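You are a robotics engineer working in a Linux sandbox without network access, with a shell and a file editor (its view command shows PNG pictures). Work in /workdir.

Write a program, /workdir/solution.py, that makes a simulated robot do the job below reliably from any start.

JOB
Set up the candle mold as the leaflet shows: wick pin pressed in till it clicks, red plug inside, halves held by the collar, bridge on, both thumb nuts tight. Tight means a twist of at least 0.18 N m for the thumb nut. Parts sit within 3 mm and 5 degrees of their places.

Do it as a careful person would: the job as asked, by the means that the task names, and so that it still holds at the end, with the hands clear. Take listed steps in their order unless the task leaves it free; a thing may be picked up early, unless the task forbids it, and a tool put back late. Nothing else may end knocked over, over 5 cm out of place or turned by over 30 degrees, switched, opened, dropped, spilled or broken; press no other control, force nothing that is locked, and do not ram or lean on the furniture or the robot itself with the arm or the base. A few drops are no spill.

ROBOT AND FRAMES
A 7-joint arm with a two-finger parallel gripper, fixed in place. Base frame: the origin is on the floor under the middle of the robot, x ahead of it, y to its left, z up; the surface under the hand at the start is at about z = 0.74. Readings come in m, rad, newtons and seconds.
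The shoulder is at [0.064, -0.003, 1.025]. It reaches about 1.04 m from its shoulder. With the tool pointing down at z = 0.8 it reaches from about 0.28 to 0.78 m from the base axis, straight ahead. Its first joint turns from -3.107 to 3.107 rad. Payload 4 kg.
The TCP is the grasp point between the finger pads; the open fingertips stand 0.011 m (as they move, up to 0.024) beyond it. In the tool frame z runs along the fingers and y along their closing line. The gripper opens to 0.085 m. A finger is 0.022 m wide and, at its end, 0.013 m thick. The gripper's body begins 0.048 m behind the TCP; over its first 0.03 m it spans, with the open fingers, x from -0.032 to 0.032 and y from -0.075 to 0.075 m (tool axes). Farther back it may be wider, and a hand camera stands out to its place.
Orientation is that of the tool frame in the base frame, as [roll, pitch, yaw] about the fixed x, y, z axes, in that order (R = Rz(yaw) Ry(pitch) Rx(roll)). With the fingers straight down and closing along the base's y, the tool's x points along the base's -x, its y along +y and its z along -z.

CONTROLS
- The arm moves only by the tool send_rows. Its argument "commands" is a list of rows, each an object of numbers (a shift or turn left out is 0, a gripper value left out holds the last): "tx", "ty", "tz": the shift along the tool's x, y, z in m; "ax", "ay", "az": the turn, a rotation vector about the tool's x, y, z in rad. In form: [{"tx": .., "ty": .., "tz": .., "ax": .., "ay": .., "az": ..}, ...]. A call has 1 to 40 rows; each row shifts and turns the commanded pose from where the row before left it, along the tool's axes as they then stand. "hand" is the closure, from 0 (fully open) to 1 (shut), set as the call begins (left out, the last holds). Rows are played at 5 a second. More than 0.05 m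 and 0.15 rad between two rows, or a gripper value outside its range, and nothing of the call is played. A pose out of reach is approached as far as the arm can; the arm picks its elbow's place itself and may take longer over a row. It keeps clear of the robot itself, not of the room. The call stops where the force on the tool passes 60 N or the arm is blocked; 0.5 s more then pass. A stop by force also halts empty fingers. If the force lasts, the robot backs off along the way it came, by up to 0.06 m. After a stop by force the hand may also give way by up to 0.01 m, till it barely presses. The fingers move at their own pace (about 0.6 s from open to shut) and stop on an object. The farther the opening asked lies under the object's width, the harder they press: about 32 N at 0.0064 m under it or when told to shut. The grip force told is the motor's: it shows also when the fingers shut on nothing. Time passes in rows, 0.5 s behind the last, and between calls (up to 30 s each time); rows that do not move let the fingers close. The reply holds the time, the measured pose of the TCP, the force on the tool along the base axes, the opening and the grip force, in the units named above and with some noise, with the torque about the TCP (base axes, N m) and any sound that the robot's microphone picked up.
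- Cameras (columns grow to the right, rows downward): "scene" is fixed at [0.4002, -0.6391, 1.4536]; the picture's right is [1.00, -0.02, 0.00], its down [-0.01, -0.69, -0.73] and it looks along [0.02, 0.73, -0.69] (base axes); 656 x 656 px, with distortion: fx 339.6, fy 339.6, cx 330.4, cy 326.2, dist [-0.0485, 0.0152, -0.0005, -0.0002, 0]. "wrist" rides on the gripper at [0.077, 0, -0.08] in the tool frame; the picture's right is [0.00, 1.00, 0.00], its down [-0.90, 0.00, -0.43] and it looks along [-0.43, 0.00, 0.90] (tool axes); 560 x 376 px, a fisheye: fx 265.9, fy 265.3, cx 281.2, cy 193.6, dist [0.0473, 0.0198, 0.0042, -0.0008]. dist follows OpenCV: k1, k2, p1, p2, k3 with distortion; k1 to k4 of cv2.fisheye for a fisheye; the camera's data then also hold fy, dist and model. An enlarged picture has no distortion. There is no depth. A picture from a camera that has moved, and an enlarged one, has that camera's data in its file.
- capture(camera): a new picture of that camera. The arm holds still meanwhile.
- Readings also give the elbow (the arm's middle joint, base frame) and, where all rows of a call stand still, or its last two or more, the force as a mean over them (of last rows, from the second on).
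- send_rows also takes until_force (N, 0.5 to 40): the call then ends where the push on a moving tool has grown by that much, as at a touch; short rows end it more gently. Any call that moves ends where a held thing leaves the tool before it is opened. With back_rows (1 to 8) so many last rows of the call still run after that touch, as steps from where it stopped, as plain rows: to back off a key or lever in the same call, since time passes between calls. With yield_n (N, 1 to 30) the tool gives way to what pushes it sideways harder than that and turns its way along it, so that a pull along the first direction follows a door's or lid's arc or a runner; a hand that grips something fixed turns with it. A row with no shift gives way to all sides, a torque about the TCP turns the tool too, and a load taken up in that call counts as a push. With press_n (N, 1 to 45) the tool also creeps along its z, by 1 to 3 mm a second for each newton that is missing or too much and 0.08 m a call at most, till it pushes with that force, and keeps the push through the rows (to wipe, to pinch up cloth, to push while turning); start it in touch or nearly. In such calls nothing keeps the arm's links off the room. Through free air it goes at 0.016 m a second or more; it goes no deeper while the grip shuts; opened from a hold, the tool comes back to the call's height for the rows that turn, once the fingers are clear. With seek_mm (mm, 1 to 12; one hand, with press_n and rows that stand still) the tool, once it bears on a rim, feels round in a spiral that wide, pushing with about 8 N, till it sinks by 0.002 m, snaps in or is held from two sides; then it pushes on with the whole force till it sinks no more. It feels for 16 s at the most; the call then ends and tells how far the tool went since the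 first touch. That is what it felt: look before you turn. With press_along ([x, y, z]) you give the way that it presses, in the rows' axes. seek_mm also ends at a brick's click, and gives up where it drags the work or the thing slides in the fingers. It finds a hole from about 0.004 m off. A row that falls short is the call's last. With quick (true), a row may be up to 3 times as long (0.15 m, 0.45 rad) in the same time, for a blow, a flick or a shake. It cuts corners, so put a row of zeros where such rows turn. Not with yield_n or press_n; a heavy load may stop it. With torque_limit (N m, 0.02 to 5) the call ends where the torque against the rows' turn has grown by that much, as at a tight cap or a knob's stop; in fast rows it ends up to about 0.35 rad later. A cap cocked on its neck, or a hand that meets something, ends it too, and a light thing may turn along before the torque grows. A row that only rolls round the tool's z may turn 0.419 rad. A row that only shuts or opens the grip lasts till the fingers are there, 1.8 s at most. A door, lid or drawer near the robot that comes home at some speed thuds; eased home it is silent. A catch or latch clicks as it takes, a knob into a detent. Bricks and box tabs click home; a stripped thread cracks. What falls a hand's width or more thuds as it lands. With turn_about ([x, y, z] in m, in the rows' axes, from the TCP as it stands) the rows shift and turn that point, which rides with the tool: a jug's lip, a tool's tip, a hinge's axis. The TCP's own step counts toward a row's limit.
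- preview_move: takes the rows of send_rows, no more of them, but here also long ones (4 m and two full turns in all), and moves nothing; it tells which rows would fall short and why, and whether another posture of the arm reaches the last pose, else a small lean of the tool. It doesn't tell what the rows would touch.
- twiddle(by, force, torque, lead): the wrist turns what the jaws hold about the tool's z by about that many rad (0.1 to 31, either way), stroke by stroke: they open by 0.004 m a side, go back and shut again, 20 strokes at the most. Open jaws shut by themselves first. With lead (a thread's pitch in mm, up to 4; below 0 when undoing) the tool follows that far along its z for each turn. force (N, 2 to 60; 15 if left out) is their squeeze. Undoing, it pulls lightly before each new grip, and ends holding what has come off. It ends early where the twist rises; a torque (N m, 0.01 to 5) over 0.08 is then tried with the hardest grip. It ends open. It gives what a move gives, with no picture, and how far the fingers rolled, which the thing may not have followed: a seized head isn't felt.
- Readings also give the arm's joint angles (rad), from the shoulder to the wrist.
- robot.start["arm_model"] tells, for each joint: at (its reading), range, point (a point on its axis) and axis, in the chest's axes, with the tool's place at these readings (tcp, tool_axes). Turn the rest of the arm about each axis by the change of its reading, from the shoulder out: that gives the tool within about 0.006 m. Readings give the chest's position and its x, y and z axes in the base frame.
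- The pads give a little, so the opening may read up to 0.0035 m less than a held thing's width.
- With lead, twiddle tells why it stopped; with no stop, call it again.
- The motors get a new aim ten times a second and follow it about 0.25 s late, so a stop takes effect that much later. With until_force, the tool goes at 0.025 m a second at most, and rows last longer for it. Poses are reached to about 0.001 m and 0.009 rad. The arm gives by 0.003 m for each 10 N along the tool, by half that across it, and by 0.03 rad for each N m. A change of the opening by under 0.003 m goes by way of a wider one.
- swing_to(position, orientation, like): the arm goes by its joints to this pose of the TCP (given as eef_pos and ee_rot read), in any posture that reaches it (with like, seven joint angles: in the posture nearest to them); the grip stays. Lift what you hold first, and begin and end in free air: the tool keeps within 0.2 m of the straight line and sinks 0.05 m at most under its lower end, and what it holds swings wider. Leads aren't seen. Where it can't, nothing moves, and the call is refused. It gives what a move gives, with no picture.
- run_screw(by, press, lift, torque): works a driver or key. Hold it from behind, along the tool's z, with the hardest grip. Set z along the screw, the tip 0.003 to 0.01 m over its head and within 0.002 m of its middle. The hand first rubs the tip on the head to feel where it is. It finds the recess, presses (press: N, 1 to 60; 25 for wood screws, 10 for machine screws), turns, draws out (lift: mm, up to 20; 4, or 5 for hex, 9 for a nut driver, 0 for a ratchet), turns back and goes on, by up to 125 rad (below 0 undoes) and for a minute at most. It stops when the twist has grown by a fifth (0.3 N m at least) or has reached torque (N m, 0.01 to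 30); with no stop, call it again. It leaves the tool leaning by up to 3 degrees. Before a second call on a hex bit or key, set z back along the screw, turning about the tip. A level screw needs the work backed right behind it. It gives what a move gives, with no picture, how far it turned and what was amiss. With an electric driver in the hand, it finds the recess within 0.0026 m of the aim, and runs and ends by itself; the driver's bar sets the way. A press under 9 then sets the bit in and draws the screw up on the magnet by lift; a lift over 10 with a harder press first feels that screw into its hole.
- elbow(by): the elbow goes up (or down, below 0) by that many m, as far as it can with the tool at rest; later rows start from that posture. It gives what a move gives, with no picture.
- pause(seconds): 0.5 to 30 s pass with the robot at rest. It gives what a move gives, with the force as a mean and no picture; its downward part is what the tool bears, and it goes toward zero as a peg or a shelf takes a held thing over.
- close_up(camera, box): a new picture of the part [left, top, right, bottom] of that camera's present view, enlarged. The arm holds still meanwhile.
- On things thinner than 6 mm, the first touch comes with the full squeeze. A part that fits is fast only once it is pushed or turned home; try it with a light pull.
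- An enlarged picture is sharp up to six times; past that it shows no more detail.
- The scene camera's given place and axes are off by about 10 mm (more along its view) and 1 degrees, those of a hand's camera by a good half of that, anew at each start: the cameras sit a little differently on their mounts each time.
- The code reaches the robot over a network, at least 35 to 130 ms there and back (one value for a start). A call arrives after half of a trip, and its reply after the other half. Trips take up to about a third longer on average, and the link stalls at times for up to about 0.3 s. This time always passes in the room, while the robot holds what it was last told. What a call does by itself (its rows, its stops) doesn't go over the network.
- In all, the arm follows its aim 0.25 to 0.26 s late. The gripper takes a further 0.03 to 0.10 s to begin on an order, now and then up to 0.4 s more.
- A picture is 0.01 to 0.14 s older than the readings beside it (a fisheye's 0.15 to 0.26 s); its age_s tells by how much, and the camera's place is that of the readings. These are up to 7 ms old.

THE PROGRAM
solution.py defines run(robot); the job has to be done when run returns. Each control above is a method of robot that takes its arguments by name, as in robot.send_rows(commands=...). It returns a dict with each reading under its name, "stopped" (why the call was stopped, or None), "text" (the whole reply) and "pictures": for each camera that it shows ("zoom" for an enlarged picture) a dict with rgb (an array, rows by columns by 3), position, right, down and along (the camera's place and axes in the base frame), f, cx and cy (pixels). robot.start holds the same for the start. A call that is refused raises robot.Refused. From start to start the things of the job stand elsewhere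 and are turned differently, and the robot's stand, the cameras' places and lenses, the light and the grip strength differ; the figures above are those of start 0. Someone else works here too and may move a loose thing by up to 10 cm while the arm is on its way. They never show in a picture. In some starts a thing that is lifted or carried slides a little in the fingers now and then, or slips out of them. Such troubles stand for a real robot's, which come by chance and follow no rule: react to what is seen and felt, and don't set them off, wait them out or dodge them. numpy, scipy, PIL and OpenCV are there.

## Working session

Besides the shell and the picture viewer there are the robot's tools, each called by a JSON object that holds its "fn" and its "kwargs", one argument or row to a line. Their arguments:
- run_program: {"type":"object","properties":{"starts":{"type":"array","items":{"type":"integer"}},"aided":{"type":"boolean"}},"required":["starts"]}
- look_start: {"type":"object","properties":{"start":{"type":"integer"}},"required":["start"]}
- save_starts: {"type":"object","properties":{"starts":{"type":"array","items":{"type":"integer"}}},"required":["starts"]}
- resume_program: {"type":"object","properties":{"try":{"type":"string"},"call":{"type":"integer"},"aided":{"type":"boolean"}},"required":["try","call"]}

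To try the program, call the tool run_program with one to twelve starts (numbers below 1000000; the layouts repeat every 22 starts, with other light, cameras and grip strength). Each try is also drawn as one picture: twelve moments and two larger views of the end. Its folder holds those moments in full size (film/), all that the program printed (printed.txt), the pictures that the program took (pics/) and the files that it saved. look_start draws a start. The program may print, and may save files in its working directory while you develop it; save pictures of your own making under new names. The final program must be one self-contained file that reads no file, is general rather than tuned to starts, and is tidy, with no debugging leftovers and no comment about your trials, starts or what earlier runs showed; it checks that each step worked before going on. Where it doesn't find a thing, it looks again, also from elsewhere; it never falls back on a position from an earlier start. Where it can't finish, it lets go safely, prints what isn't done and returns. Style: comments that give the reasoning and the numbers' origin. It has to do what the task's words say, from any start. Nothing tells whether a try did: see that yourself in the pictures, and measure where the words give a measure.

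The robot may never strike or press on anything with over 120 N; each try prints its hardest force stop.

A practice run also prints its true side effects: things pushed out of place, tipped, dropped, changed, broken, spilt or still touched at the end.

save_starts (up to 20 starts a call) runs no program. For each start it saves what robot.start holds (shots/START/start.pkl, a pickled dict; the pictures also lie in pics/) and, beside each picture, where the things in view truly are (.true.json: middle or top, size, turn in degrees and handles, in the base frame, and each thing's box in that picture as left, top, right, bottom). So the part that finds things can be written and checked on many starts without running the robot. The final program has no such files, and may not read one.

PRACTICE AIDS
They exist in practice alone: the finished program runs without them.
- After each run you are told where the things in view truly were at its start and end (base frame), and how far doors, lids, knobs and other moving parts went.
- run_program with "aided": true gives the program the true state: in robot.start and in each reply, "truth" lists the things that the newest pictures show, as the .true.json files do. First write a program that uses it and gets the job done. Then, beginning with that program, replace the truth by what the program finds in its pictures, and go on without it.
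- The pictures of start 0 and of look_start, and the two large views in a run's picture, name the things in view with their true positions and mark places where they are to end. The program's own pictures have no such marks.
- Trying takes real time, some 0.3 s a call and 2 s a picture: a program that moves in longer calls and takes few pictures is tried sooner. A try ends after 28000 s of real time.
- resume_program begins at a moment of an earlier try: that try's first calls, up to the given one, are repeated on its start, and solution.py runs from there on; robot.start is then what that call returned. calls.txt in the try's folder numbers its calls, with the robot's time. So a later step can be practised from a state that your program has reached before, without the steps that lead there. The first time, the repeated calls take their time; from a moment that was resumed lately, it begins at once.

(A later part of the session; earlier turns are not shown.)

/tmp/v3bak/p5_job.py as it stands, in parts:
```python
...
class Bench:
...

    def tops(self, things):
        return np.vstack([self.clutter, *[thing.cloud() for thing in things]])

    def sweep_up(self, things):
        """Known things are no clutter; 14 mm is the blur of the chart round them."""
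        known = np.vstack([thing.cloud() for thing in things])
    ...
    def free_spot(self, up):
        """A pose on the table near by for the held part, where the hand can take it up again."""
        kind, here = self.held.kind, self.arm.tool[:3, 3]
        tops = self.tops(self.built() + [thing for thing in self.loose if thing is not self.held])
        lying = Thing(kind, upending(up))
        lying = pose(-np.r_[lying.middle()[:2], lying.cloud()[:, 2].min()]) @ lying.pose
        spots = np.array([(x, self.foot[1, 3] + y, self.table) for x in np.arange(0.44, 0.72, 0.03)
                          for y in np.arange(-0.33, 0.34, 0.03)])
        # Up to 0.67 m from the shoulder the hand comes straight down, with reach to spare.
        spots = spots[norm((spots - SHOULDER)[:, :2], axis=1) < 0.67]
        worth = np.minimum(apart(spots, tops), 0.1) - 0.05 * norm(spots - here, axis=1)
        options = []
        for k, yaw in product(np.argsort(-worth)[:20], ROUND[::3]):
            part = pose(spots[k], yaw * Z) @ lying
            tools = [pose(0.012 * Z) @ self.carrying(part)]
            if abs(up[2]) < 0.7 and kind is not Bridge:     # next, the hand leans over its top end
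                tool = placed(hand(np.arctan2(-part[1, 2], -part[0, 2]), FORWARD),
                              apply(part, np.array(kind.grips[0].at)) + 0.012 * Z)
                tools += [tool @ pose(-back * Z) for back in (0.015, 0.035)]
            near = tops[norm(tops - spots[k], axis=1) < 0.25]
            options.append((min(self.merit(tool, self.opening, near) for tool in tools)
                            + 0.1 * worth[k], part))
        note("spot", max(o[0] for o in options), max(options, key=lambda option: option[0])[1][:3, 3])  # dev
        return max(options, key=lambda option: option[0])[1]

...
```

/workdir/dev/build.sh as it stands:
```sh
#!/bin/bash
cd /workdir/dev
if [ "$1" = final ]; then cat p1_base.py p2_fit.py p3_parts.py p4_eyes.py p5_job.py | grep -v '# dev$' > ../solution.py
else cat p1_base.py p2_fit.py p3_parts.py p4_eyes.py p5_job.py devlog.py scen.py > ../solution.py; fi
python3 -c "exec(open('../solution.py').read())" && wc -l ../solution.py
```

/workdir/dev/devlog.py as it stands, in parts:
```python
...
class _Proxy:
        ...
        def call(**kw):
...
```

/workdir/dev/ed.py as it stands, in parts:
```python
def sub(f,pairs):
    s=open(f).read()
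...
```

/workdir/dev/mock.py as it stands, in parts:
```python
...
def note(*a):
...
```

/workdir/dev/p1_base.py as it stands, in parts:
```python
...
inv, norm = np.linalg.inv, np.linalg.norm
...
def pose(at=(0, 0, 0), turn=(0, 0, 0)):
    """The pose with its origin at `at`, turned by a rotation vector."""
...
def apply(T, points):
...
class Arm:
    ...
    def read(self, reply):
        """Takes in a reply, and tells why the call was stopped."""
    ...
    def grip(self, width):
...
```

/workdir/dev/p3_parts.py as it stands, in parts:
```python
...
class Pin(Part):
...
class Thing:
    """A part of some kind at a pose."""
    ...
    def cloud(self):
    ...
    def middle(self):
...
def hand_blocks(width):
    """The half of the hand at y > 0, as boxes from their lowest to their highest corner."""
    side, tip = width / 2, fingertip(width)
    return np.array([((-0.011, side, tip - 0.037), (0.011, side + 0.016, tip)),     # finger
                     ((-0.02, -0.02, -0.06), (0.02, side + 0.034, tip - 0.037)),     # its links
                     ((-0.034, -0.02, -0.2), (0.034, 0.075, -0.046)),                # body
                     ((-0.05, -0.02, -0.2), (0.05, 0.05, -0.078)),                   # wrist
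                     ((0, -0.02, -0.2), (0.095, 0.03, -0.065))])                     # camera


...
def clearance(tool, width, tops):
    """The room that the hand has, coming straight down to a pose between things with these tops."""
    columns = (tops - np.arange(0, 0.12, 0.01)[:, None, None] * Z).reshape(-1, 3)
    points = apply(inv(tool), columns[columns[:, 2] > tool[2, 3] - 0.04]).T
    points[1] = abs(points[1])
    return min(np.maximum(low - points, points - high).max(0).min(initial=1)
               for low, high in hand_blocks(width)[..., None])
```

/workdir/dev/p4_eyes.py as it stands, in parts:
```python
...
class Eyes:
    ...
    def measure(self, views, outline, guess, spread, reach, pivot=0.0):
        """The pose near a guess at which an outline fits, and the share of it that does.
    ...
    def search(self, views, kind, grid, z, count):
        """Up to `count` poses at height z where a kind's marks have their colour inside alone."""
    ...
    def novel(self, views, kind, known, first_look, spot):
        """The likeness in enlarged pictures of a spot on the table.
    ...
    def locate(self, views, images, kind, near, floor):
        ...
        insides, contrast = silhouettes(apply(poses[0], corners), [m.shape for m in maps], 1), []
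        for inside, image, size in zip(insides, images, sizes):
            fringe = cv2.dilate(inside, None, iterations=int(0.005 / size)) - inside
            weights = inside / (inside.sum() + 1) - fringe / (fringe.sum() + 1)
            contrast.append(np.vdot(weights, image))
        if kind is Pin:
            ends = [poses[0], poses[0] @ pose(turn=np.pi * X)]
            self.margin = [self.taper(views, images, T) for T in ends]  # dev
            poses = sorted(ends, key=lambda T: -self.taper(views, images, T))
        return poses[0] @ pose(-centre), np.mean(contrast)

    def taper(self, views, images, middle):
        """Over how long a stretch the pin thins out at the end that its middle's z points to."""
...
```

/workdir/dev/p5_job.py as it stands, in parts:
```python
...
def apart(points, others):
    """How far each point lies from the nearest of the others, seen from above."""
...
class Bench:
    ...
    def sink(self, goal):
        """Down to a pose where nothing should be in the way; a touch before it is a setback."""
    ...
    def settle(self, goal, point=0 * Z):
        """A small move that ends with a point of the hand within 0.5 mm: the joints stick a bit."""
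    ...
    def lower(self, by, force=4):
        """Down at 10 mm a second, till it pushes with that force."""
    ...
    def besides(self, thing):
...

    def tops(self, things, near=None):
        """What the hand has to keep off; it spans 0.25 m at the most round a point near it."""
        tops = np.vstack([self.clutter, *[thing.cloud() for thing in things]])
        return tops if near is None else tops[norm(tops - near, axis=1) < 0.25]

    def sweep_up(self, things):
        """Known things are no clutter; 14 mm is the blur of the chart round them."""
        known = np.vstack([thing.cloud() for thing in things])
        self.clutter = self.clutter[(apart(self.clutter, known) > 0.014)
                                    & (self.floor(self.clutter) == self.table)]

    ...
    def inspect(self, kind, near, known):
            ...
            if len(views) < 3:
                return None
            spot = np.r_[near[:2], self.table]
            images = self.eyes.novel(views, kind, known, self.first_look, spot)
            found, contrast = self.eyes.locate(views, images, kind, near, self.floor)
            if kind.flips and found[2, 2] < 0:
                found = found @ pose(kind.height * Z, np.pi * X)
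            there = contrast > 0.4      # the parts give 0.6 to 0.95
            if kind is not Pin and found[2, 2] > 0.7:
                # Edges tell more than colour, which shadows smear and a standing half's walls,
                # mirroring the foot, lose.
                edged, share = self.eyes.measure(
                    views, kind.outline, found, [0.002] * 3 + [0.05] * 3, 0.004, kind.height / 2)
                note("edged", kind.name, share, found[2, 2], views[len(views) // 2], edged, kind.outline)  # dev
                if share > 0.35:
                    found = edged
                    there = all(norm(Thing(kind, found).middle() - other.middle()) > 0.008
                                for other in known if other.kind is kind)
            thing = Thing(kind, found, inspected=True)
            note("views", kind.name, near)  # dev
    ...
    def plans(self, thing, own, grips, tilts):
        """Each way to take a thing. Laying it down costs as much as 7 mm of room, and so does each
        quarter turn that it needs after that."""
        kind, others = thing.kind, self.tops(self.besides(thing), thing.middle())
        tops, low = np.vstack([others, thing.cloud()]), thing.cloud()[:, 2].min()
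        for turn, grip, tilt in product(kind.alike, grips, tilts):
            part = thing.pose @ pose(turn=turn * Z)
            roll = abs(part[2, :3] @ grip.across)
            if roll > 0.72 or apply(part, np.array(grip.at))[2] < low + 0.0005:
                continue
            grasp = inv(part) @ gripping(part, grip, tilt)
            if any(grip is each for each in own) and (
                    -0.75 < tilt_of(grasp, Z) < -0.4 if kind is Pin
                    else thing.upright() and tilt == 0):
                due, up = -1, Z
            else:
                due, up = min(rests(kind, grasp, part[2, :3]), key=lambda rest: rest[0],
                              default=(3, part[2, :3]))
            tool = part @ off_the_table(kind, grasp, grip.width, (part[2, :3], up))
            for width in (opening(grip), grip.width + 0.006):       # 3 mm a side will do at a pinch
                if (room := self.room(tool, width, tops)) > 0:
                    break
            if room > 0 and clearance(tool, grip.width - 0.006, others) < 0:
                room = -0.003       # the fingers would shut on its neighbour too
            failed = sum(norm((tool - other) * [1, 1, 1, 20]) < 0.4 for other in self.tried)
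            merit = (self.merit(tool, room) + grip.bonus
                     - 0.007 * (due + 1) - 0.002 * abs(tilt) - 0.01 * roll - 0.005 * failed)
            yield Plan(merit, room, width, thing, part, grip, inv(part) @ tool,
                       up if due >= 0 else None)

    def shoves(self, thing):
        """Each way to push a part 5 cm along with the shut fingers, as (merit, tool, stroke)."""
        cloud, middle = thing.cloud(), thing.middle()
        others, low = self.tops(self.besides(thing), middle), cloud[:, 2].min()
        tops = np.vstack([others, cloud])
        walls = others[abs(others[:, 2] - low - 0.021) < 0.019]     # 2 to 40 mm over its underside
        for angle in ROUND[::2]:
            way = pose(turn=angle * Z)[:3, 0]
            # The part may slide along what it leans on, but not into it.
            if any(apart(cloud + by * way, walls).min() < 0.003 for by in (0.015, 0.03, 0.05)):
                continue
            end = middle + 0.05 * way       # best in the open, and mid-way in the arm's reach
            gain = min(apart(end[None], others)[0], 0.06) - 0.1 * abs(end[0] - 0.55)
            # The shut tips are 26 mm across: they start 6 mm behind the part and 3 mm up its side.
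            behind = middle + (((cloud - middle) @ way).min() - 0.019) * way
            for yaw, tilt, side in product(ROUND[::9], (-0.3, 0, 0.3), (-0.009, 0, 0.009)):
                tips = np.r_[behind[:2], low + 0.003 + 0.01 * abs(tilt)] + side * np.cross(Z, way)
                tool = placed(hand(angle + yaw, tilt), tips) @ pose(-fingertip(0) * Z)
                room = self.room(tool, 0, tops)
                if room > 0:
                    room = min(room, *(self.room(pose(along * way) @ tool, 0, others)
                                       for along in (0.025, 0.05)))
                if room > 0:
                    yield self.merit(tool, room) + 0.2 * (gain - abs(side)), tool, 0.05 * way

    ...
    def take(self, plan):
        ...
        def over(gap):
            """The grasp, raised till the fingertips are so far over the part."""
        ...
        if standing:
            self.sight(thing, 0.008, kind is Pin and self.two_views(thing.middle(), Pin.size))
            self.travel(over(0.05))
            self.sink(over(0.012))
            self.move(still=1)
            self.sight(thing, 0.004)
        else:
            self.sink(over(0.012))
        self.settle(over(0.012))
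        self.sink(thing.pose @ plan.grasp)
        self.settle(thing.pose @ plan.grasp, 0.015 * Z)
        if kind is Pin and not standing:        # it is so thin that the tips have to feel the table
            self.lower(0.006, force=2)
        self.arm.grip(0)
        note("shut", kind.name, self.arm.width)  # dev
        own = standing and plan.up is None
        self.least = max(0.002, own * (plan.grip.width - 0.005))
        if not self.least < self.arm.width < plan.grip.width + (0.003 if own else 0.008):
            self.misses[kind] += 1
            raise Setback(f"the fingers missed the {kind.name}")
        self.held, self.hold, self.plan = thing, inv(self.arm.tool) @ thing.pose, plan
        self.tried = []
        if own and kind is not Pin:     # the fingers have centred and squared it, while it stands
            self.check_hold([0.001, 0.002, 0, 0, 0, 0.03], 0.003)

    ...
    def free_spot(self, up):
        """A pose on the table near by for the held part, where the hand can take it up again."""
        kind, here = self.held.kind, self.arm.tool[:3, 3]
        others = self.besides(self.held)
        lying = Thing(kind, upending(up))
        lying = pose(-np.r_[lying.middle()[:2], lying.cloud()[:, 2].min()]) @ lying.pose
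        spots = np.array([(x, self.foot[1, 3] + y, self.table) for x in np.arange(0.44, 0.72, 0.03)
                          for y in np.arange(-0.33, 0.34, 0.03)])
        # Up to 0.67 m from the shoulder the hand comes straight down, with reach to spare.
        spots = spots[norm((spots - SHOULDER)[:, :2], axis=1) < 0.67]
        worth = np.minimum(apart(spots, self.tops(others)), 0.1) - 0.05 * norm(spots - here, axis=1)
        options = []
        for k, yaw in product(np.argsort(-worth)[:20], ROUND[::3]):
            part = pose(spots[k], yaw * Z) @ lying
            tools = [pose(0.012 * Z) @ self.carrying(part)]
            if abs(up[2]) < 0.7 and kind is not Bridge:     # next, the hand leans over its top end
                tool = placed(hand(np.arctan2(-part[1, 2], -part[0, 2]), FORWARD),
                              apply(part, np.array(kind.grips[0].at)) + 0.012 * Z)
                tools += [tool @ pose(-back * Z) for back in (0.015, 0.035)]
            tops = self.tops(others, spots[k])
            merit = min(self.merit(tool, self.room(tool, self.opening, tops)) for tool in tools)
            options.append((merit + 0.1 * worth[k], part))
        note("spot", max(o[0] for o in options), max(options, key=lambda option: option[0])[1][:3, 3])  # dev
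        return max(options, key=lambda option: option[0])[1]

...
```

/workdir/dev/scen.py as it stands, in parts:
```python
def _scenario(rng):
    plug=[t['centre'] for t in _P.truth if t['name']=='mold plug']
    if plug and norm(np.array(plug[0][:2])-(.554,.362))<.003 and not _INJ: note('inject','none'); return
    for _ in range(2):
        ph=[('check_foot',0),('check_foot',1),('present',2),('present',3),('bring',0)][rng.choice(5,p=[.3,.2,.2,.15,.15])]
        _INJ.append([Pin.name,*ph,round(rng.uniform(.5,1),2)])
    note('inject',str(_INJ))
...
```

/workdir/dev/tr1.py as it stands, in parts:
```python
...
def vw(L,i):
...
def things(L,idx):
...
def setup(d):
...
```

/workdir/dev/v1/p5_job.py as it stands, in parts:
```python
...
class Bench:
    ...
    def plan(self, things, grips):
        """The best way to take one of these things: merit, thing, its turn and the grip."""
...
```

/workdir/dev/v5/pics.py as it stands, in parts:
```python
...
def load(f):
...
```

```bash
cd /workdir/dev; cat tr1.py | head -40; cat > lp1.py <<'EOF'
# relocate pins offline: lp1.py run call...
from tr1 import *
d='/workdir/runs/'+sys.argv[1]; L,txt,nc,j=setup(d); N=pickle.load(open(d+'/notes.pkl','rb'))
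caps=[i for i in range(nc,len(L)) if L[i][0]=='capture']
first=([vw(L,i) for i in caps[:8]],[Thing(Foot,j.foot)]+[t for _,t in things(L,caps[:8])])
built=[Thing(Foot,j.foot)]+[t for t in first[1][1:] if t.kind is not Pin]
for n,a,T,tool,mount in N:
    if a[0]=='located' and a[1]=='wick pin' and (n in map(int,sys.argv[2:]) or len(sys.argv)==2):
        idx=[]; i=n
        while len(idx)<5 and L[i][0] in('close_up','send_rows') and n-i<13:
            if L[i][0]=='close_up': idx.append(i)
            i-=1
        views=[vw(L,i) for i in idx]
        near=np.array(re.search(r'\[%d t=\d+\] views wick pin \[(.*?)\]'%n,txt)[1].split(),float)
        if len(sys.argv)>2:
            im=j.eyes.novel(views,Pin,built,first,np.r_[near[:2],j.table])
            cv2.imwrite('/tmp/m.png',np.vstack([np.hstack([cv2.resize(v.rgb[...,::-1],(300,300)) for v in views]),np.hstack([cv2.resize(np.dstack([m*255]*3),(300,300)) for m in im])]))
        if T[2,2]<-.99: T=T@pose(Pin.height*Z,np.pi*X)
        E,s=j.eyes.measure(views,Pin.outline,T,[.002]*3+[.05]*3,.004,Pin.height/2)
        print(n,'c %.2f'%a[2],'tilt %.0f'%np.degrees(np.arccos(T[2,2])),'edge share %.2f'%s,apply(E,.0575*Z).round(4),flush=True)
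EOF
python3 lp1.py 037_start151 81; python3 lp1.py 037_start151 | head -40; python3 lp1.py 037_start152; python3 lp1.py 037_start146
```

```text
import sys,re,pickle,glob,time
import numpy as np
np.set_printoptions(precision=3,suppress=True,linewidth=200)
TR=[]
def note(*a):
    if a[0]=='traces': TR.append(a[2:])
for f in('p1_base','p2_fit','p3_parts','p4_eyes','p5_job'): exec(open(f+'.py').read())
K={'mold plug':Plug,'mold half':Half,'mold collar':Collar,'wick bridge':Bridge,'thumb nut':Nut,'wick pin':Pin}
KN={k.name:k for k in K.values()}
def centre_of(kind): return kind.height/2*Z+0.0115*X*(kind is Half)
def vw(L,i):
    r=L[i][2]; p=dict(list(r['pictures'].values())[0]); p['rgb']=cv2.imdecode(p['rgb'],1)
    j=i
    while 'eef_pos' not in L[j][2]: j-=1
    r=L[j][2]; return View(p,pose(r['eef_pos'],Rotation.from_euler('xyz',r['ee_rot']).as_rotvec()))
def things(L,idx):
    tr={(t['name'],*np.round(t['centre'],2)):t for i in idx for t in L[i][2]['truth']}.values()
    return [(t,Thing(K[t['name']],pose(t['centre'],np.radians(t['yaw'])*Z)@pose(-centre_of(K[t['name']])))) for t in tr if t['name'] in K]
def setup(d):
    L=pickle.load(open(d+'/log.pkl','rb')); txt=open(d+'/notes.txt').read()
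    nc=int(re.search(r'\[(\d+) t=\d+\] calib',txt)[1])
    ft=[t for l in L for t in l[2].get('truth',[]) if t['name']=='mold foot'][0]
    j=Bench.__new__(Bench); e=j.eyes=Eyes.__new__(Eyes)
    j.foot,_=e.calibrate([vw(L,i) for i in range(nc+1) if L[i][0]=='close_up'],pose((*ft['centre'][:2],0.7555),np.radians(ft['yaw']+90)*Z)); j.table=j.foot[2,3]-PLATE
    return L,txt,nc,j
if __name__=='__main__':
  for d in sys.argv[1:]:
    d='/workdir/runs/'+d; L,txt,nc,j=setup(d)
    caps=[i for i in range(nc,len(L)) if L[i][0]=='capture']
    j.first_look=([vw(L,i) for i in caps[:6]],[Thing(Foot,j.foot)]+[t for _,t in things(L,caps[:6])])
    seen=set()
    for m in re.finditer(r'\[(\d+) t=\d+\] traces ([a-z ]+) [\[\d]',txt):
        idx=[i for i in caps if i<=int(m[1])][-6:]; kind=KN[m[2]]
        if idx[0] in seen: continue
        seen.add(idx[0])
        th=things(L,idx); fallen=[t for t,x in th if x.kind is kind and (t['tilt']>4 or kind.height<.05)]
        known=[Thing(Foot,j.foot)]+[x for t,x in th if not any(t is f for f in fallen)]
        lost=[i for i in range(idx[0]) if 'eef_pos' in L[i][2] and L[i][2]['gripper_width']<.002]
        j.unsure={kind:np.array(L[lost[-1]][2]['eef_pos'])} if lost else {}
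        j.last_look=[vw(L,i) for i in idx]; TR.clear(); t0=time.time(); P=list(j.traces(kind,known))
81 c 0.27 tilt 1 edge share 0.75 [0.63  0.043 0.814]
81 c 0.27 tilt 1 edge share 0.75 [0.63  0.043 0.814]
92 c -0.00 tilt 15 edge share 0.07 [0.721 0.101 0.795]
102 c 0.00 tilt 2 edge share 0.01 [ 0.683 -0.032  0.798]
112 c -0.01 tilt 161 edge share 0.12 [0.804 0.141 0.8  ]
122 c 0.00 tilt 99 edge share 0.00 [1.023 0.107 0.75 ]
154 c 0.28 tilt 1 edge share 0.85 [0.63  0.043 0.814]
164 c 0.15 tilt 4 edge share 0.17 [0.643 0.121 0.813]
174 c -0.00 tilt 14 edge share 0.00 [ 0.725 -0.003  0.797]
184 c 0.00 tilt 17 edge share 0.01 [0.75  0.3   0.796]
195 c 0.00 tilt 129 edge share 0.00 [1.055 0.198 0.778]
227 c 0.27 tilt 2 edge share 0.88 [0.63  0.043 0.814]
238 c 0.00 tilt 60 edge share 0.00 [0.678 0.349 0.771]
248 c 0.29 tilt 39 edge share 0.16 [0.933 0.099 0.847]
258 c 0.36 tilt 1 edge share 0.74 [0.63  0.043 0.814]
268 c -0.00 tilt 13 edge share 0.12 [0.704 0.315 0.797]
298 c 0.27 tilt 2 edge share 0.68 [0.63  0.043 0.814]
308 c 0.00 tilt 20 edge share 0.00 [0.733 0.118 0.795]
318 c 0.02 tilt 8 edge share 0.03 [ 0.657 -0.041  0.797]
328 c 0.00 tilt 96 edge share 0.00 [0.599 0.027 0.764]
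338 c 0.00 tilt 107 edge share 0.00 [0.897 0.365 0.8  ]
369 c 0.28 tilt 2 edge share 0.88 [0.63  0.043 0.814]
379 c 0.00 tilt 77 edge share 0.00 [0.445 0.196 0.755]
389 c 0.00 tilt 18 edge share 0.00 [0.738 0.012 0.796]
399 c 0.00 tilt 12 edge share 0.12 [0.723 0.322 0.796]
410 c 0.00 tilt 19 edge share 0.00 [1.016 0.125 0.803]
442 c 0.26 tilt 2 edge share 0.86 [0.63  0.043 0.814]
452 c 0.00 tilt 24 edge share 0.00 [0.867 0.086 0.793]
462 c 0.27 tilt 40 edge share 0.12 [0.931 0.098 0.85 ]
472 c 0.01 tilt 8 edge share 0.12 [0.713 0.322 0.797]
482 c 0.38 tilt 1 edge share 0.70 [0.63  0.043 0.814]
513 c 0.27 tilt 2 edge share 0.82 [0.63  0.043 0.814]
523 c 0.12 tilt 1 edge share 0.18 [0.64  0.118 0.813]
533 c 0.00 tilt 24 edge share 0.04 [ 0.785 -0.016  0.795]
543 c -0.01 tilt 161 edge share 0.03 [0.801 0.147 0.795]
553 c 0.00 tilt 5 edge share 0.00 [1.018 0.048 0.797]
86 c 0.81 tilt 90 edge share 0.93 [0.597 0.371 0.759]
113 c 0.87 tilt 90 edge share 0.94 [0.44  0.173 0.743]
161 c 0.84 tilt 81 edge share 0.93 [0.556 0.282 0.753]
189 c 0.87 tilt 90 edge share 0.97 [0.443 0.258 0.743]
79 c 0.83 tilt 103 edge share 0.87 [0.666 0.378 0.754]
107 c 0.85 tilt 90 edge share 0.93 [0.503 0.497 0.743]
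153 c 0.84 tilt 90 edge share 0.92 [0.498 0.5   0.742]
200 c 0.85 tilt 90 edge share 0.94 [0.507 0.496 0.743][ WARN:0@2.972] global loadsave.cpp:1063 imwrite_ Unsupported depth image for selected encoder is fallbacked to CV_8U.
```

View /tmp/m.png

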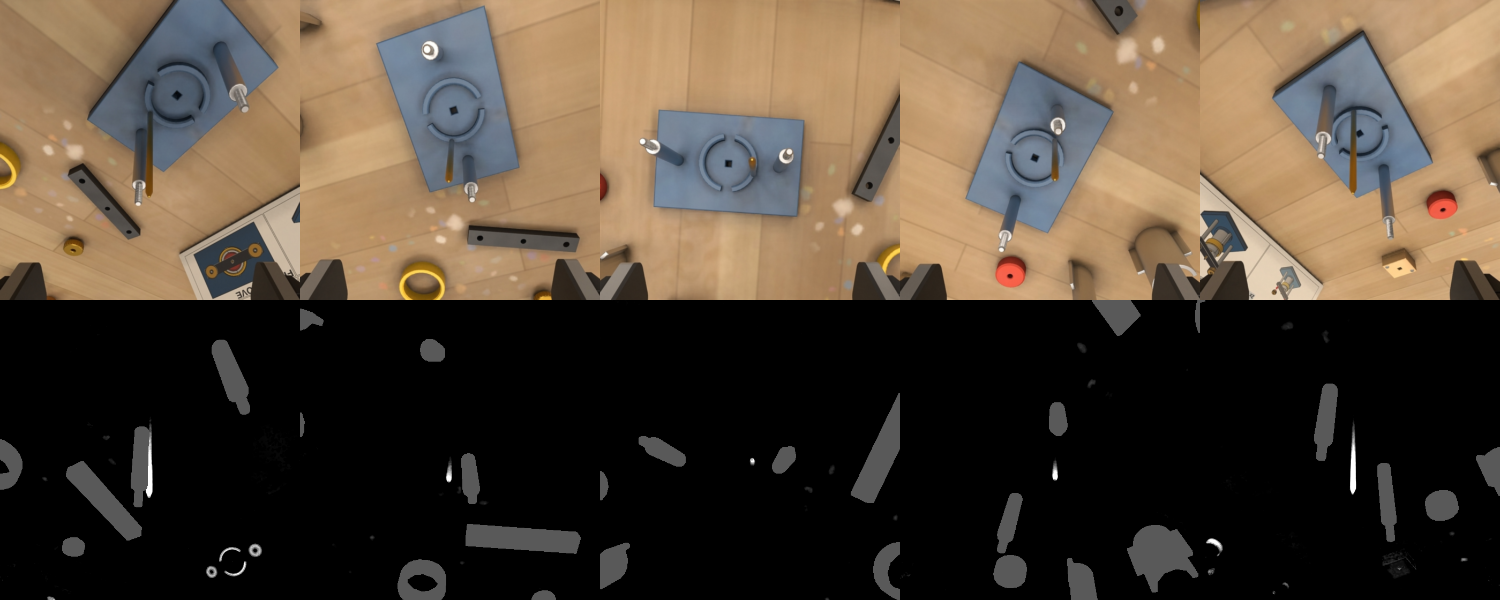

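```bash
cd /workdir/dev; cat > e.py <<'EOF'
from ed import sub
sub('p4_eyes.py',[('''            poses = sorted(ends, key=lambda T: -self.taper(views, images, T))
''','''            # A steep one has fallen tip up; its lower end mirrors the plate and only seems thin.
            poses = [max(ends, key=lambda T: T[2, 2] if abs(T[2, 2]) > 0.7
                         else self.taper(views, images, T))]
''')])
sub('p3_parts.py',[('''                     ((-0.05, -0.02, -0.2), (0.05, 0.05, -0.078)),                   # wrist
''','''                     ((-0.05, -0.02, -0.2), (0.05, 0.05, -0.078)),                   # wrist
                     ((-0.06, -0.02, -0.37), (0.06, 0.06, -0.2)),                    # its joint
''')])
sub('p5_job.py',[('''            if kind is not Pin and found[2, 2] > 0.7:
                # Edges tell more than colour, which shadows smear and a standing half's walls,
                # mirroring the foot, lose.
''','''            if kind is Pin or found[2, 2] > 0.7:
                # Edges tell more than colour, which shadows smear and upright metal, mirroring
                # the foot, loses.
'''),
('''        """What the hand has to keep off; it spans 0.25 m at the most round a point near it."""
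''','''        """What the hand has to keep off; tilted, the wrist lies up to 0.4 m from a point near it."""
'''.replace('tilted, the wrist lies up to 0.4 m from a point near it','a tilted wrist reaches 0.4 m from a point near it')),
('''tops[norm(tops - near, axis=1) < 0.25]''','''tops[norm(tops - near, axis=1) < 0.4]'''),
('''        self.settle(over(0.012))
        self.sink(thing.pose @ plan.grasp)
        self.settle(thing.pose @ plan.grasp, 0.015 * Z)
        if kind is Pin and not standing:        # it is so thin that the tips have to feel the table
            self.lower(0.006, force=2)
        self.arm.grip(0)
        note("shut", kind.name, self.arm.width)  # dev
        own = standing and plan.up is None
''','''        self.settle(over(0.012))
        # In any but the part's own grip the tips may graze the table, so they feel the last bit;
        # for a lying pin they have to.
        own = standing and plan.up is None
        short = pose(0.003 * (not own) * Z) @ thing.pose @ plan.grasp
        self.sink(short)
        self.settle(short, 0.015 * Z)
        if not own:
            self.lower(0.009 if kind is Pin and not standing else 0.003, force=2)
        self.arm.grip(0)
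        note("shut", kind.name, self.arm.width)  # dev
''')])
EOF
python3 e.py; grep -n "Beads\|0.25 m" p*.py | grep -v v1; awk 'length>100 && !/# dev$/ {print FILENAME":"FNR": "$0}' p1_base.py p2_fit.py p3_parts.py p4_eyes.py p5_job.py; sed -n 30,80p mock.py; cat mock2.py | head -40
```

```text
Eyes.wide=lambda s:None; Eyes.zoom=lambda s,*a:None
Eyes.measure=lambda s,v,o,g,*a:(g,1.0); Eyes.calibrate=lambda s,v,f:(f,1.0)
def clutter(s,*a): return np.vstack([[0,0,0]]+[np.array(ring(t['size'][0]/2,12))+[*t['centre'][:2],.77] for t in TR if 'clay' in t['name']])
Eyes.clutter=clutter
def search(s,views,kind,grid,z,count):
    out=[]
    for t in TR:
        if K.get(t['name']) is kind:
            a=np.radians(t['yaw'])+(kind is Foot)*np.pi/2; out.append(pose((*t['centre'][:2],z),a*Z)@pose(-0.0115*X*(kind is Half)))
    return out
Eyes.search=search
for n in map(int,sys.argv[1:]) if sys.argv[1:] else range(22):
    import lay; TR=lay.layout(n)
    if not any(t['name']=='mold foot' for t in TR): TR.append({'name':'mold foot','yaw':-90,'centre':np.array([t['centre'] for t in TR if t['name']=='wick pin'][0])-[.069,.236,0]})
    LOG.clear(); r=Fake(); print(n,end=' '); run(r); print('   t=%.0f'%r.t,' | '.join(l for l in LOG if 'tilt=0.00' not in l and 'tilt=-0.00' not in l or float(l.split('m=')[1].split()[0])<8))
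import time
src=open('mock.py').read(); exec(src[:src.index('for n in map(int')])
import lay
rng=np.random.default_rng(int(sys.argv[1]))
def insp(s,kind,near,known):
    t=min([t for t in s.loose if t.kind is kind],key=lambda t:norm(t.middle()-near))
    if kind is Bridge and abs(t.pose[2,2])<.7: t.pose=pose((*t.pose[:2,3],s.table),np.arctan2(t.pose[1,0],t.pose[0,0])*Z)
    if kind.flips and t.pose[2,2]<0: t.pose=t.pose@pose(kind.height*Z,np.pi*X)
    return t
Bench.inspect=insp
CASES=[(Pin,X),(Pin,X),(Half,X),(Pin,X),(Pin,X),(Pin,X),(Half,X),(Half,-X),(Half,(-.93,-.37,0)),(Nut,X),(Nut,-Z),(Nut,(.68,0,.73)),(Plug,X),(Collar,X),(Bridge,Y)]
for rep in range(int(sys.argv[2])):
  for kind,up in CASES:
    n=rng.integers(22); TR=lay.layout(n)
    if not any(t['name']=='mold foot' for t in TR): continue
    r=Fake(); job=Job(r); job.take_stock(STEPS[0])
    for st in STEPS:
        if st.kind is kind: break
        if st.kind: job.done[st.name]=st; job.loose.remove(next(t for t in job.loose if t.kind is st.kind))
    th=next(t for t in job.loose if t.kind is kind)
    R=np.eye(4); R[:3,:3]=Rotation.align_vectors([Z],[up])[0].as_matrix(); 
    others=job.tops(job.built()+[t for t in job.loose if t is not th])
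    while True:
        th.pose=pose((rng.uniform(.42,.82),job.foot[1,3]+rng.uniform(-.3,.3),0),rng.uniform(0,6.3)*Z)@R
        th.pose=pose((job.table-th.cloud()[:,2].min())*Z)@th.pose
        if apart(th.cloud(),others).min()>0.003 and (job.floor(th.cloud())==job.table).all(): break
    job.find=lambda k,c:[th]; LOG.clear(); t0=time.time(); d=apart(th.cloud(),others).min()
    try: job.pick(kind,1); job.tip=0*Z; st.work(job,st.seat); res='ok'
    except Setback as e: res='FAIL '+str(e)
    print(n,kind.name,np.round(up,1),'gap %.0f'%(d*1e3),res,'%.0fs'%(time.time()-t0),' | '.join(l.replace(kind.name,'') for l in LOG),flush=True)
```

```bash
cd /workdir/dev; (python3 mock2.py 1 2 > /tmp/m1.txt 2>&1 &); python3 mock2.py 2 2 > /tmp/m2.txt 2>&1; sleep 20; cat /tmp/m1.txt /tmp/m2.txt | cut -c1-230; python3 - <<'EOF'
s=open('/workdir/dev/scen.py').read()
a=s.index('    plug='); b=s.index('    for _ in range(2)')
open('/workdir/dev/scen.py','w').write(s[:a]+s[b:])
EOF
./build.sh
```

```text
10 wick pin [1. 0. 0.] gap 26 ok 15s  m=-2.3 r=0.490 tilt=1.00 w=5
11 wick pin [1. 0. 0.] gap 6 ok 35s  m=-6.1 r=0.560 tilt=-0.00 w=5 up=[-1. -0.  0.] |  m=5.6 r=0.541 tilt=1.00 w=5
19 mold half [1. 0. 0.] gap 26 ok 9s  m=-4.2 r=0.483 tilt=-0.40 w=46 up=[ 1. -0. -0.] |  m=2.7 r=0.461 tilt=-0.60 w=46 up=[0. 0. 1.] |  m=10.8 r=0.492 tilt=0.00 w=46
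16 wick pin [1. 0. 0.] gap 34 ok 30s  m=-6.6 r=0.532 tilt=0.00 w=5 up=[ 1. -0. -0.] |  m=4.2 r=0.426 tilt=1.00 w=5
16 wick pin [1. 0. 0.] gap 115 ok 16s  m=-6.8 r=0.772 tilt=0.40 w=5 up=[ 1. -0. -0.] |  m=4.0 r=0.629 tilt=1.00 w=5
6 mold half [-1. -0. -0.] gap 197 ok 8s  m=-5.6 r=0.521 tilt=0.00 w=46 up=[-1. -0.  0.] |  m=1.6 r=0.474 tilt=1.00 w=46 up=[0. 0. 1.] |  m=10.5 r=0.489 tilt=0.00 w=46
6 mold half [-0.9 -0.4  0. ] gap 10 ok 7s  m=-12.4 r=0.637 tilt=0.00 w=9 up=[-0.8 -0.6  0. ] |  m=-6.3 r=0.552 tilt=1.00 w=9 up=[0. 0. 1.] |  m=7.2 r=0.552 tilt=0.00 w=46
2 thumb nut [1. 0. 0.] gap 153 ok 35s  m=-6.6 r=0.729 tilt=0.20 w=28 up=[ 1. -0. -0.] |  m=-0.6 r=0.663 tilt=-0.60 w=28 up=[0. 0. 1.] |  m=8.0 r=0.659 tilt=0.00 w=28
19 thumb nut [-0. -0. -1.] gap 132 ok 28s  m=-7.2 r=0.415 tilt=-0.60 w=28 up=[ 1.  0. -0.] |  m=-1.2 r=0.414 tilt=-0.60 w=28 up=[0. 0. 1.] |  m=8.0 r=0.412 tilt=0.00 w=28
10 thumb nut [0.7 0.  0.7] gap 49 ok 10s  m=-4.5 r=0.598 tilt=0.20 w=28 up=[0. 0. 1.] |  m=8.0 r=0.474 tilt=0.00 w=28
12 red plug [1. 0. 0.] gap 53 ok 16s  m=-3.1 r=0.590 tilt=-0.60 w=37 up=[-0. -0. -1.] |  m=8.0 r=0.567 tilt=-0.00 w=37
11 collar [1. 0. 0.] gap 42 ok 9s  m=-3.8 r=0.743 tilt=-0.60 w=58 up=[-0. -0. -1.] |  m=8.0 r=0.635 tilt=-0.00 w=58
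19 bridge [0. 1. 0.] gap 27 ok 3s  m=0.7 r=0.691 tilt=0.00 w=12 up=[-0.   0.7  0.7] |  m=7.9 r=0.515 tilt=0.00 w=20
18 wick pin [1. 0. 0.] gap 20 ok 22s  m=-6.0 r=0.615 tilt=0.00 w=5 up=[ 1. -0. -0.] |  m=4.0 r=0.541 tilt=1.00 w=5
13 mold half [-1. -0. -0.] gap 53 ok 2s  m=-1.0 r=0.782 tilt=-0.60 w=61 up=[0. 0. 1.] |  m=9.1 r=0.651 tilt=0.00 w=46
7 thumb nut [-0. -0. -1.] gap 47 ok 23s  m=-7.8 r=0.695 tilt=-0.60 w=28 up=[ 1.  0. -0.] |  m=-0.7 r=0.604 tilt=-0.60 w=28 up=[0. 0. 1.] |  m=8.0 r=0.601 tilt=0.00 w=28
7 thumb nut [0.7 0.  0.7] gap 118 ok 6s  m=0.6 r=0.646 tilt=0.00 w=28 up=[0. 0. 1.] |  m=8.0 r=0.666 tilt=0.00 w=28
12 red plug [1. 0. 0.] gap 104 ok 9s  m=-0.5 r=0.458 tilt=-0.60 w=37 up=[0. 0. 1.] |  m=8.0 r=0.480 tilt=0.00 w=37
15 collar [1. 0. 0.] gap 20 ok 11s  m=-1.2 r=0.749 tilt=-0.60 w=58 up=[0. 0. 1.] |  m=8.0 r=0.624 tilt=0.00 w=58
13 bridge [0. 1. 0.] gap 16 ok 3s  m=0.6 r=0.710 tilt=0.00 w=12 up=[-0.   0.7  0.7] |  m=7.3 r=0.535 tilt=0.00 w=20
13 mold half [1. 0. 0.] gap 33 ok 7s  m=-4.6 r=0.702 tilt=0.40 w=46 up=[ 1. -0. -0.] |  m=2.4 r=0.611 tilt=-0.60 w=46 up=[0. 0. 1.] |  m=10.7 r=0.618 tilt=0.00 w=46
13 wick pin [1. 0. 0.] gap 11 ok 23s  m=-6.4 r=0.571 tilt=0.00 w=5 up=[-1. -0.  0.] |  m=5.7 r=0.538 tilt=1.00 w=5
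7 wick pin [1. 0. 0.] gap 47 ok 30s  m=-6.4 r=0.475 tilt=0.00 w=5 up=[ 1. -0. -0.] |  m=4.2 r=0.430 tilt=1.00 w=5
19 mold half [1. 0. 0.] gap 32 ok 8s  m=-5.3 r=0.639 tilt=-0.20 w=46 up=[ 1. -0. -0.] |  m=2.6 r=0.591 tilt=-0.60 w=46 up=[0. 0. 1.] |  m=10.7 r=0.573 tilt=0.00 w=46
7 mold half [-1. -0. -0.] gap 24 ok 9s  m=-5.7 r=0.429 tilt=0.00 w=46 up=[-1. -0.  0.] |  m=-0.4 r=0.361 tilt=1.00 w=46 up=[0. 0. 1.] |  m=10.6 r=0.380 tilt=0.00 w=46
2 thumb nut [-0. -0. -1.] gap 192 ok 28s  m=-7.4 r=0.558 tilt=-0.60 w=28 up=[ 1. -0. -0.] |  m=-0.9 r=0.571 tilt=-0.60 w=28 up=[0. 0. 1.] |  m=8.0 r=0.597 tilt=0.00 w=28
6 thumb nut [0.7 0.  0.7] gap 87 ok 4s  m=0.5 r=0.754 tilt=0.20 w=28 up=[0. 0. 1.] |  m=8.0 r=0.660 tilt=0.00 w=28
19 collar [1. 0. 0.] gap 39 ok 14s  m=-1.1 r=0.662 tilt=-0.60 w=58 up=[0. 0. 1.] |  m=8.0 r=0.646 tilt=0.00 w=58
13 bridge [0. 1. 0.] gap 123 ok 3s  m=0.4 r=0.609 tilt=0.00 w=12 up=[-0.   0.7 -0.7] |  m=7.6 r=0.613 tilt=0.00 w=20
1767 ../solution.py
```

```bash
cd /workdir/dev; cat > e.py <<'EOF'
from ed import sub
sub('p3_parts.py',[('''    columns = (tops - np.arange(0, 0.12, 0.01)[:, None, None] * Z).reshape(-1, 3)
''','''    # Seen from above, no part of the hand lies over 0.1 m from its axis.
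    off, axis = (tops - tool[:3, 3])[:, :2], -0.37 * tool[:2, 2]
    along = np.clip(off @ axis / (axis @ axis + 1e-9), 0, 1)
    tops = tops[norm(off - np.outer(along, axis), axis=1) < 0.11]
    columns = (tops - np.arange(0, 0.12, 0.01)[:, None, None] * Z).reshape(-1, 3)
''')])
s=open('p5_job.py').read()
a=s.index('    def tops(self'); b=s.index('    def sweep_up')
s=s[:a]+'''    def tops(self, things):
        """What the hand has to keep off."""
        return np.vstack([self.clutter, *[thing.cloud() for thing in things]])

'''+s[b:]
open('p5_job.py','w').write(s)
sub('p5_job.py',[('self.tops(self.besides(thing), thing.middle())','self.tops(self.besides(thing))'),
('self.tops(self.besides(thing), middle)','self.tops(self.besides(thing))'),
('''        others = self.besides(self.held)
''','''        tops = self.tops(self.besides(self.held))
'''),
('apart(spots, self.tops(others))','apart(spots, tops)'),
('''            tops = self.tops(others, spots[k])
''','')])
EOF
python3 e.py; grep -n "tops(" p5_job.py; (python3 mock2.py 1 2 > /tmp/m1b.txt 2>&1 &); python3 mock2.py 2 2 > /tmp/m2b.txt 2>&1; sleep 15; diff <(cat /tmp/m1.txt /tmp/m2.txt | sed 's/ [0-9]*s / /') <(cat /tmp/m1b.txt /tmp/m2b.txt | sed 's/ [0-9]*s / /') | cut -c1-200; cat /tmp/m1b.txt /tmp/m2b.txt | grep -o " [0-9]*s " | tr '\n' ' '; ./build.sh
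```

```text
210:    def tops(self, things):
374:        kind, others = thing.kind, self.tops(self.besides(thing))
404:        others, low = self.tops(self.besides(thing)), cloud[:, 2].min()
530:        tops = self.tops(self.besides(self.held))
575:        tops = self.tops([Thing(Foot, self.foot), *[t for t in self.loose if t is not self.held]])
16,19d15
< 6 wick pin [1. 0. 0.] gap 15 ok  m=-7.7 r=0.420 tilt=0.00 w=5 up=[-1. -0.  0.] |  m=5.7 r=0.406 tilt=1.00 w=5
< 17 wick pin [1. 0. 0.] gap 3 ok  m=-7.4 r=0.520 tilt=-0.00 w=5 up=[-1. -0.  0.] |  m=5.8 r=0.538 tilt=1.00 w=5
< 16 mold half [-1. -0. -0.] gap 16 ok  m=-6.6 r=0.370 tilt=-0.20 w=46 up=[-1. -0.  0.] |  m=1.3 r=0.414 tilt=1.00 w=46 up=[0. 0. 1.] |  m=10.6 r=0.431 tilt=0.00 w=46
< 18 mold half [-0.9 -0.4  0. ] gap 113 ok  m=-10.2 r=0.415 tilt=-0.00 w=44 up=[-1.  -0.3  0. ] |  m=-4.4 r=0.374 tilt=1.00 w=44 up=[0. 0. 1.] |  m=10.4 r=0.401 tilt=0.00 w=46
 12s   15s   7s   15s   12s   4s   5s   14s   12s   8s   12s   11s   2s   4s   11s   15s   2s   8s   4s   5s   13s   3s   6s   14s   20s   6s   6s   12s   4s   8s   2s  1769 ../solution.py
```

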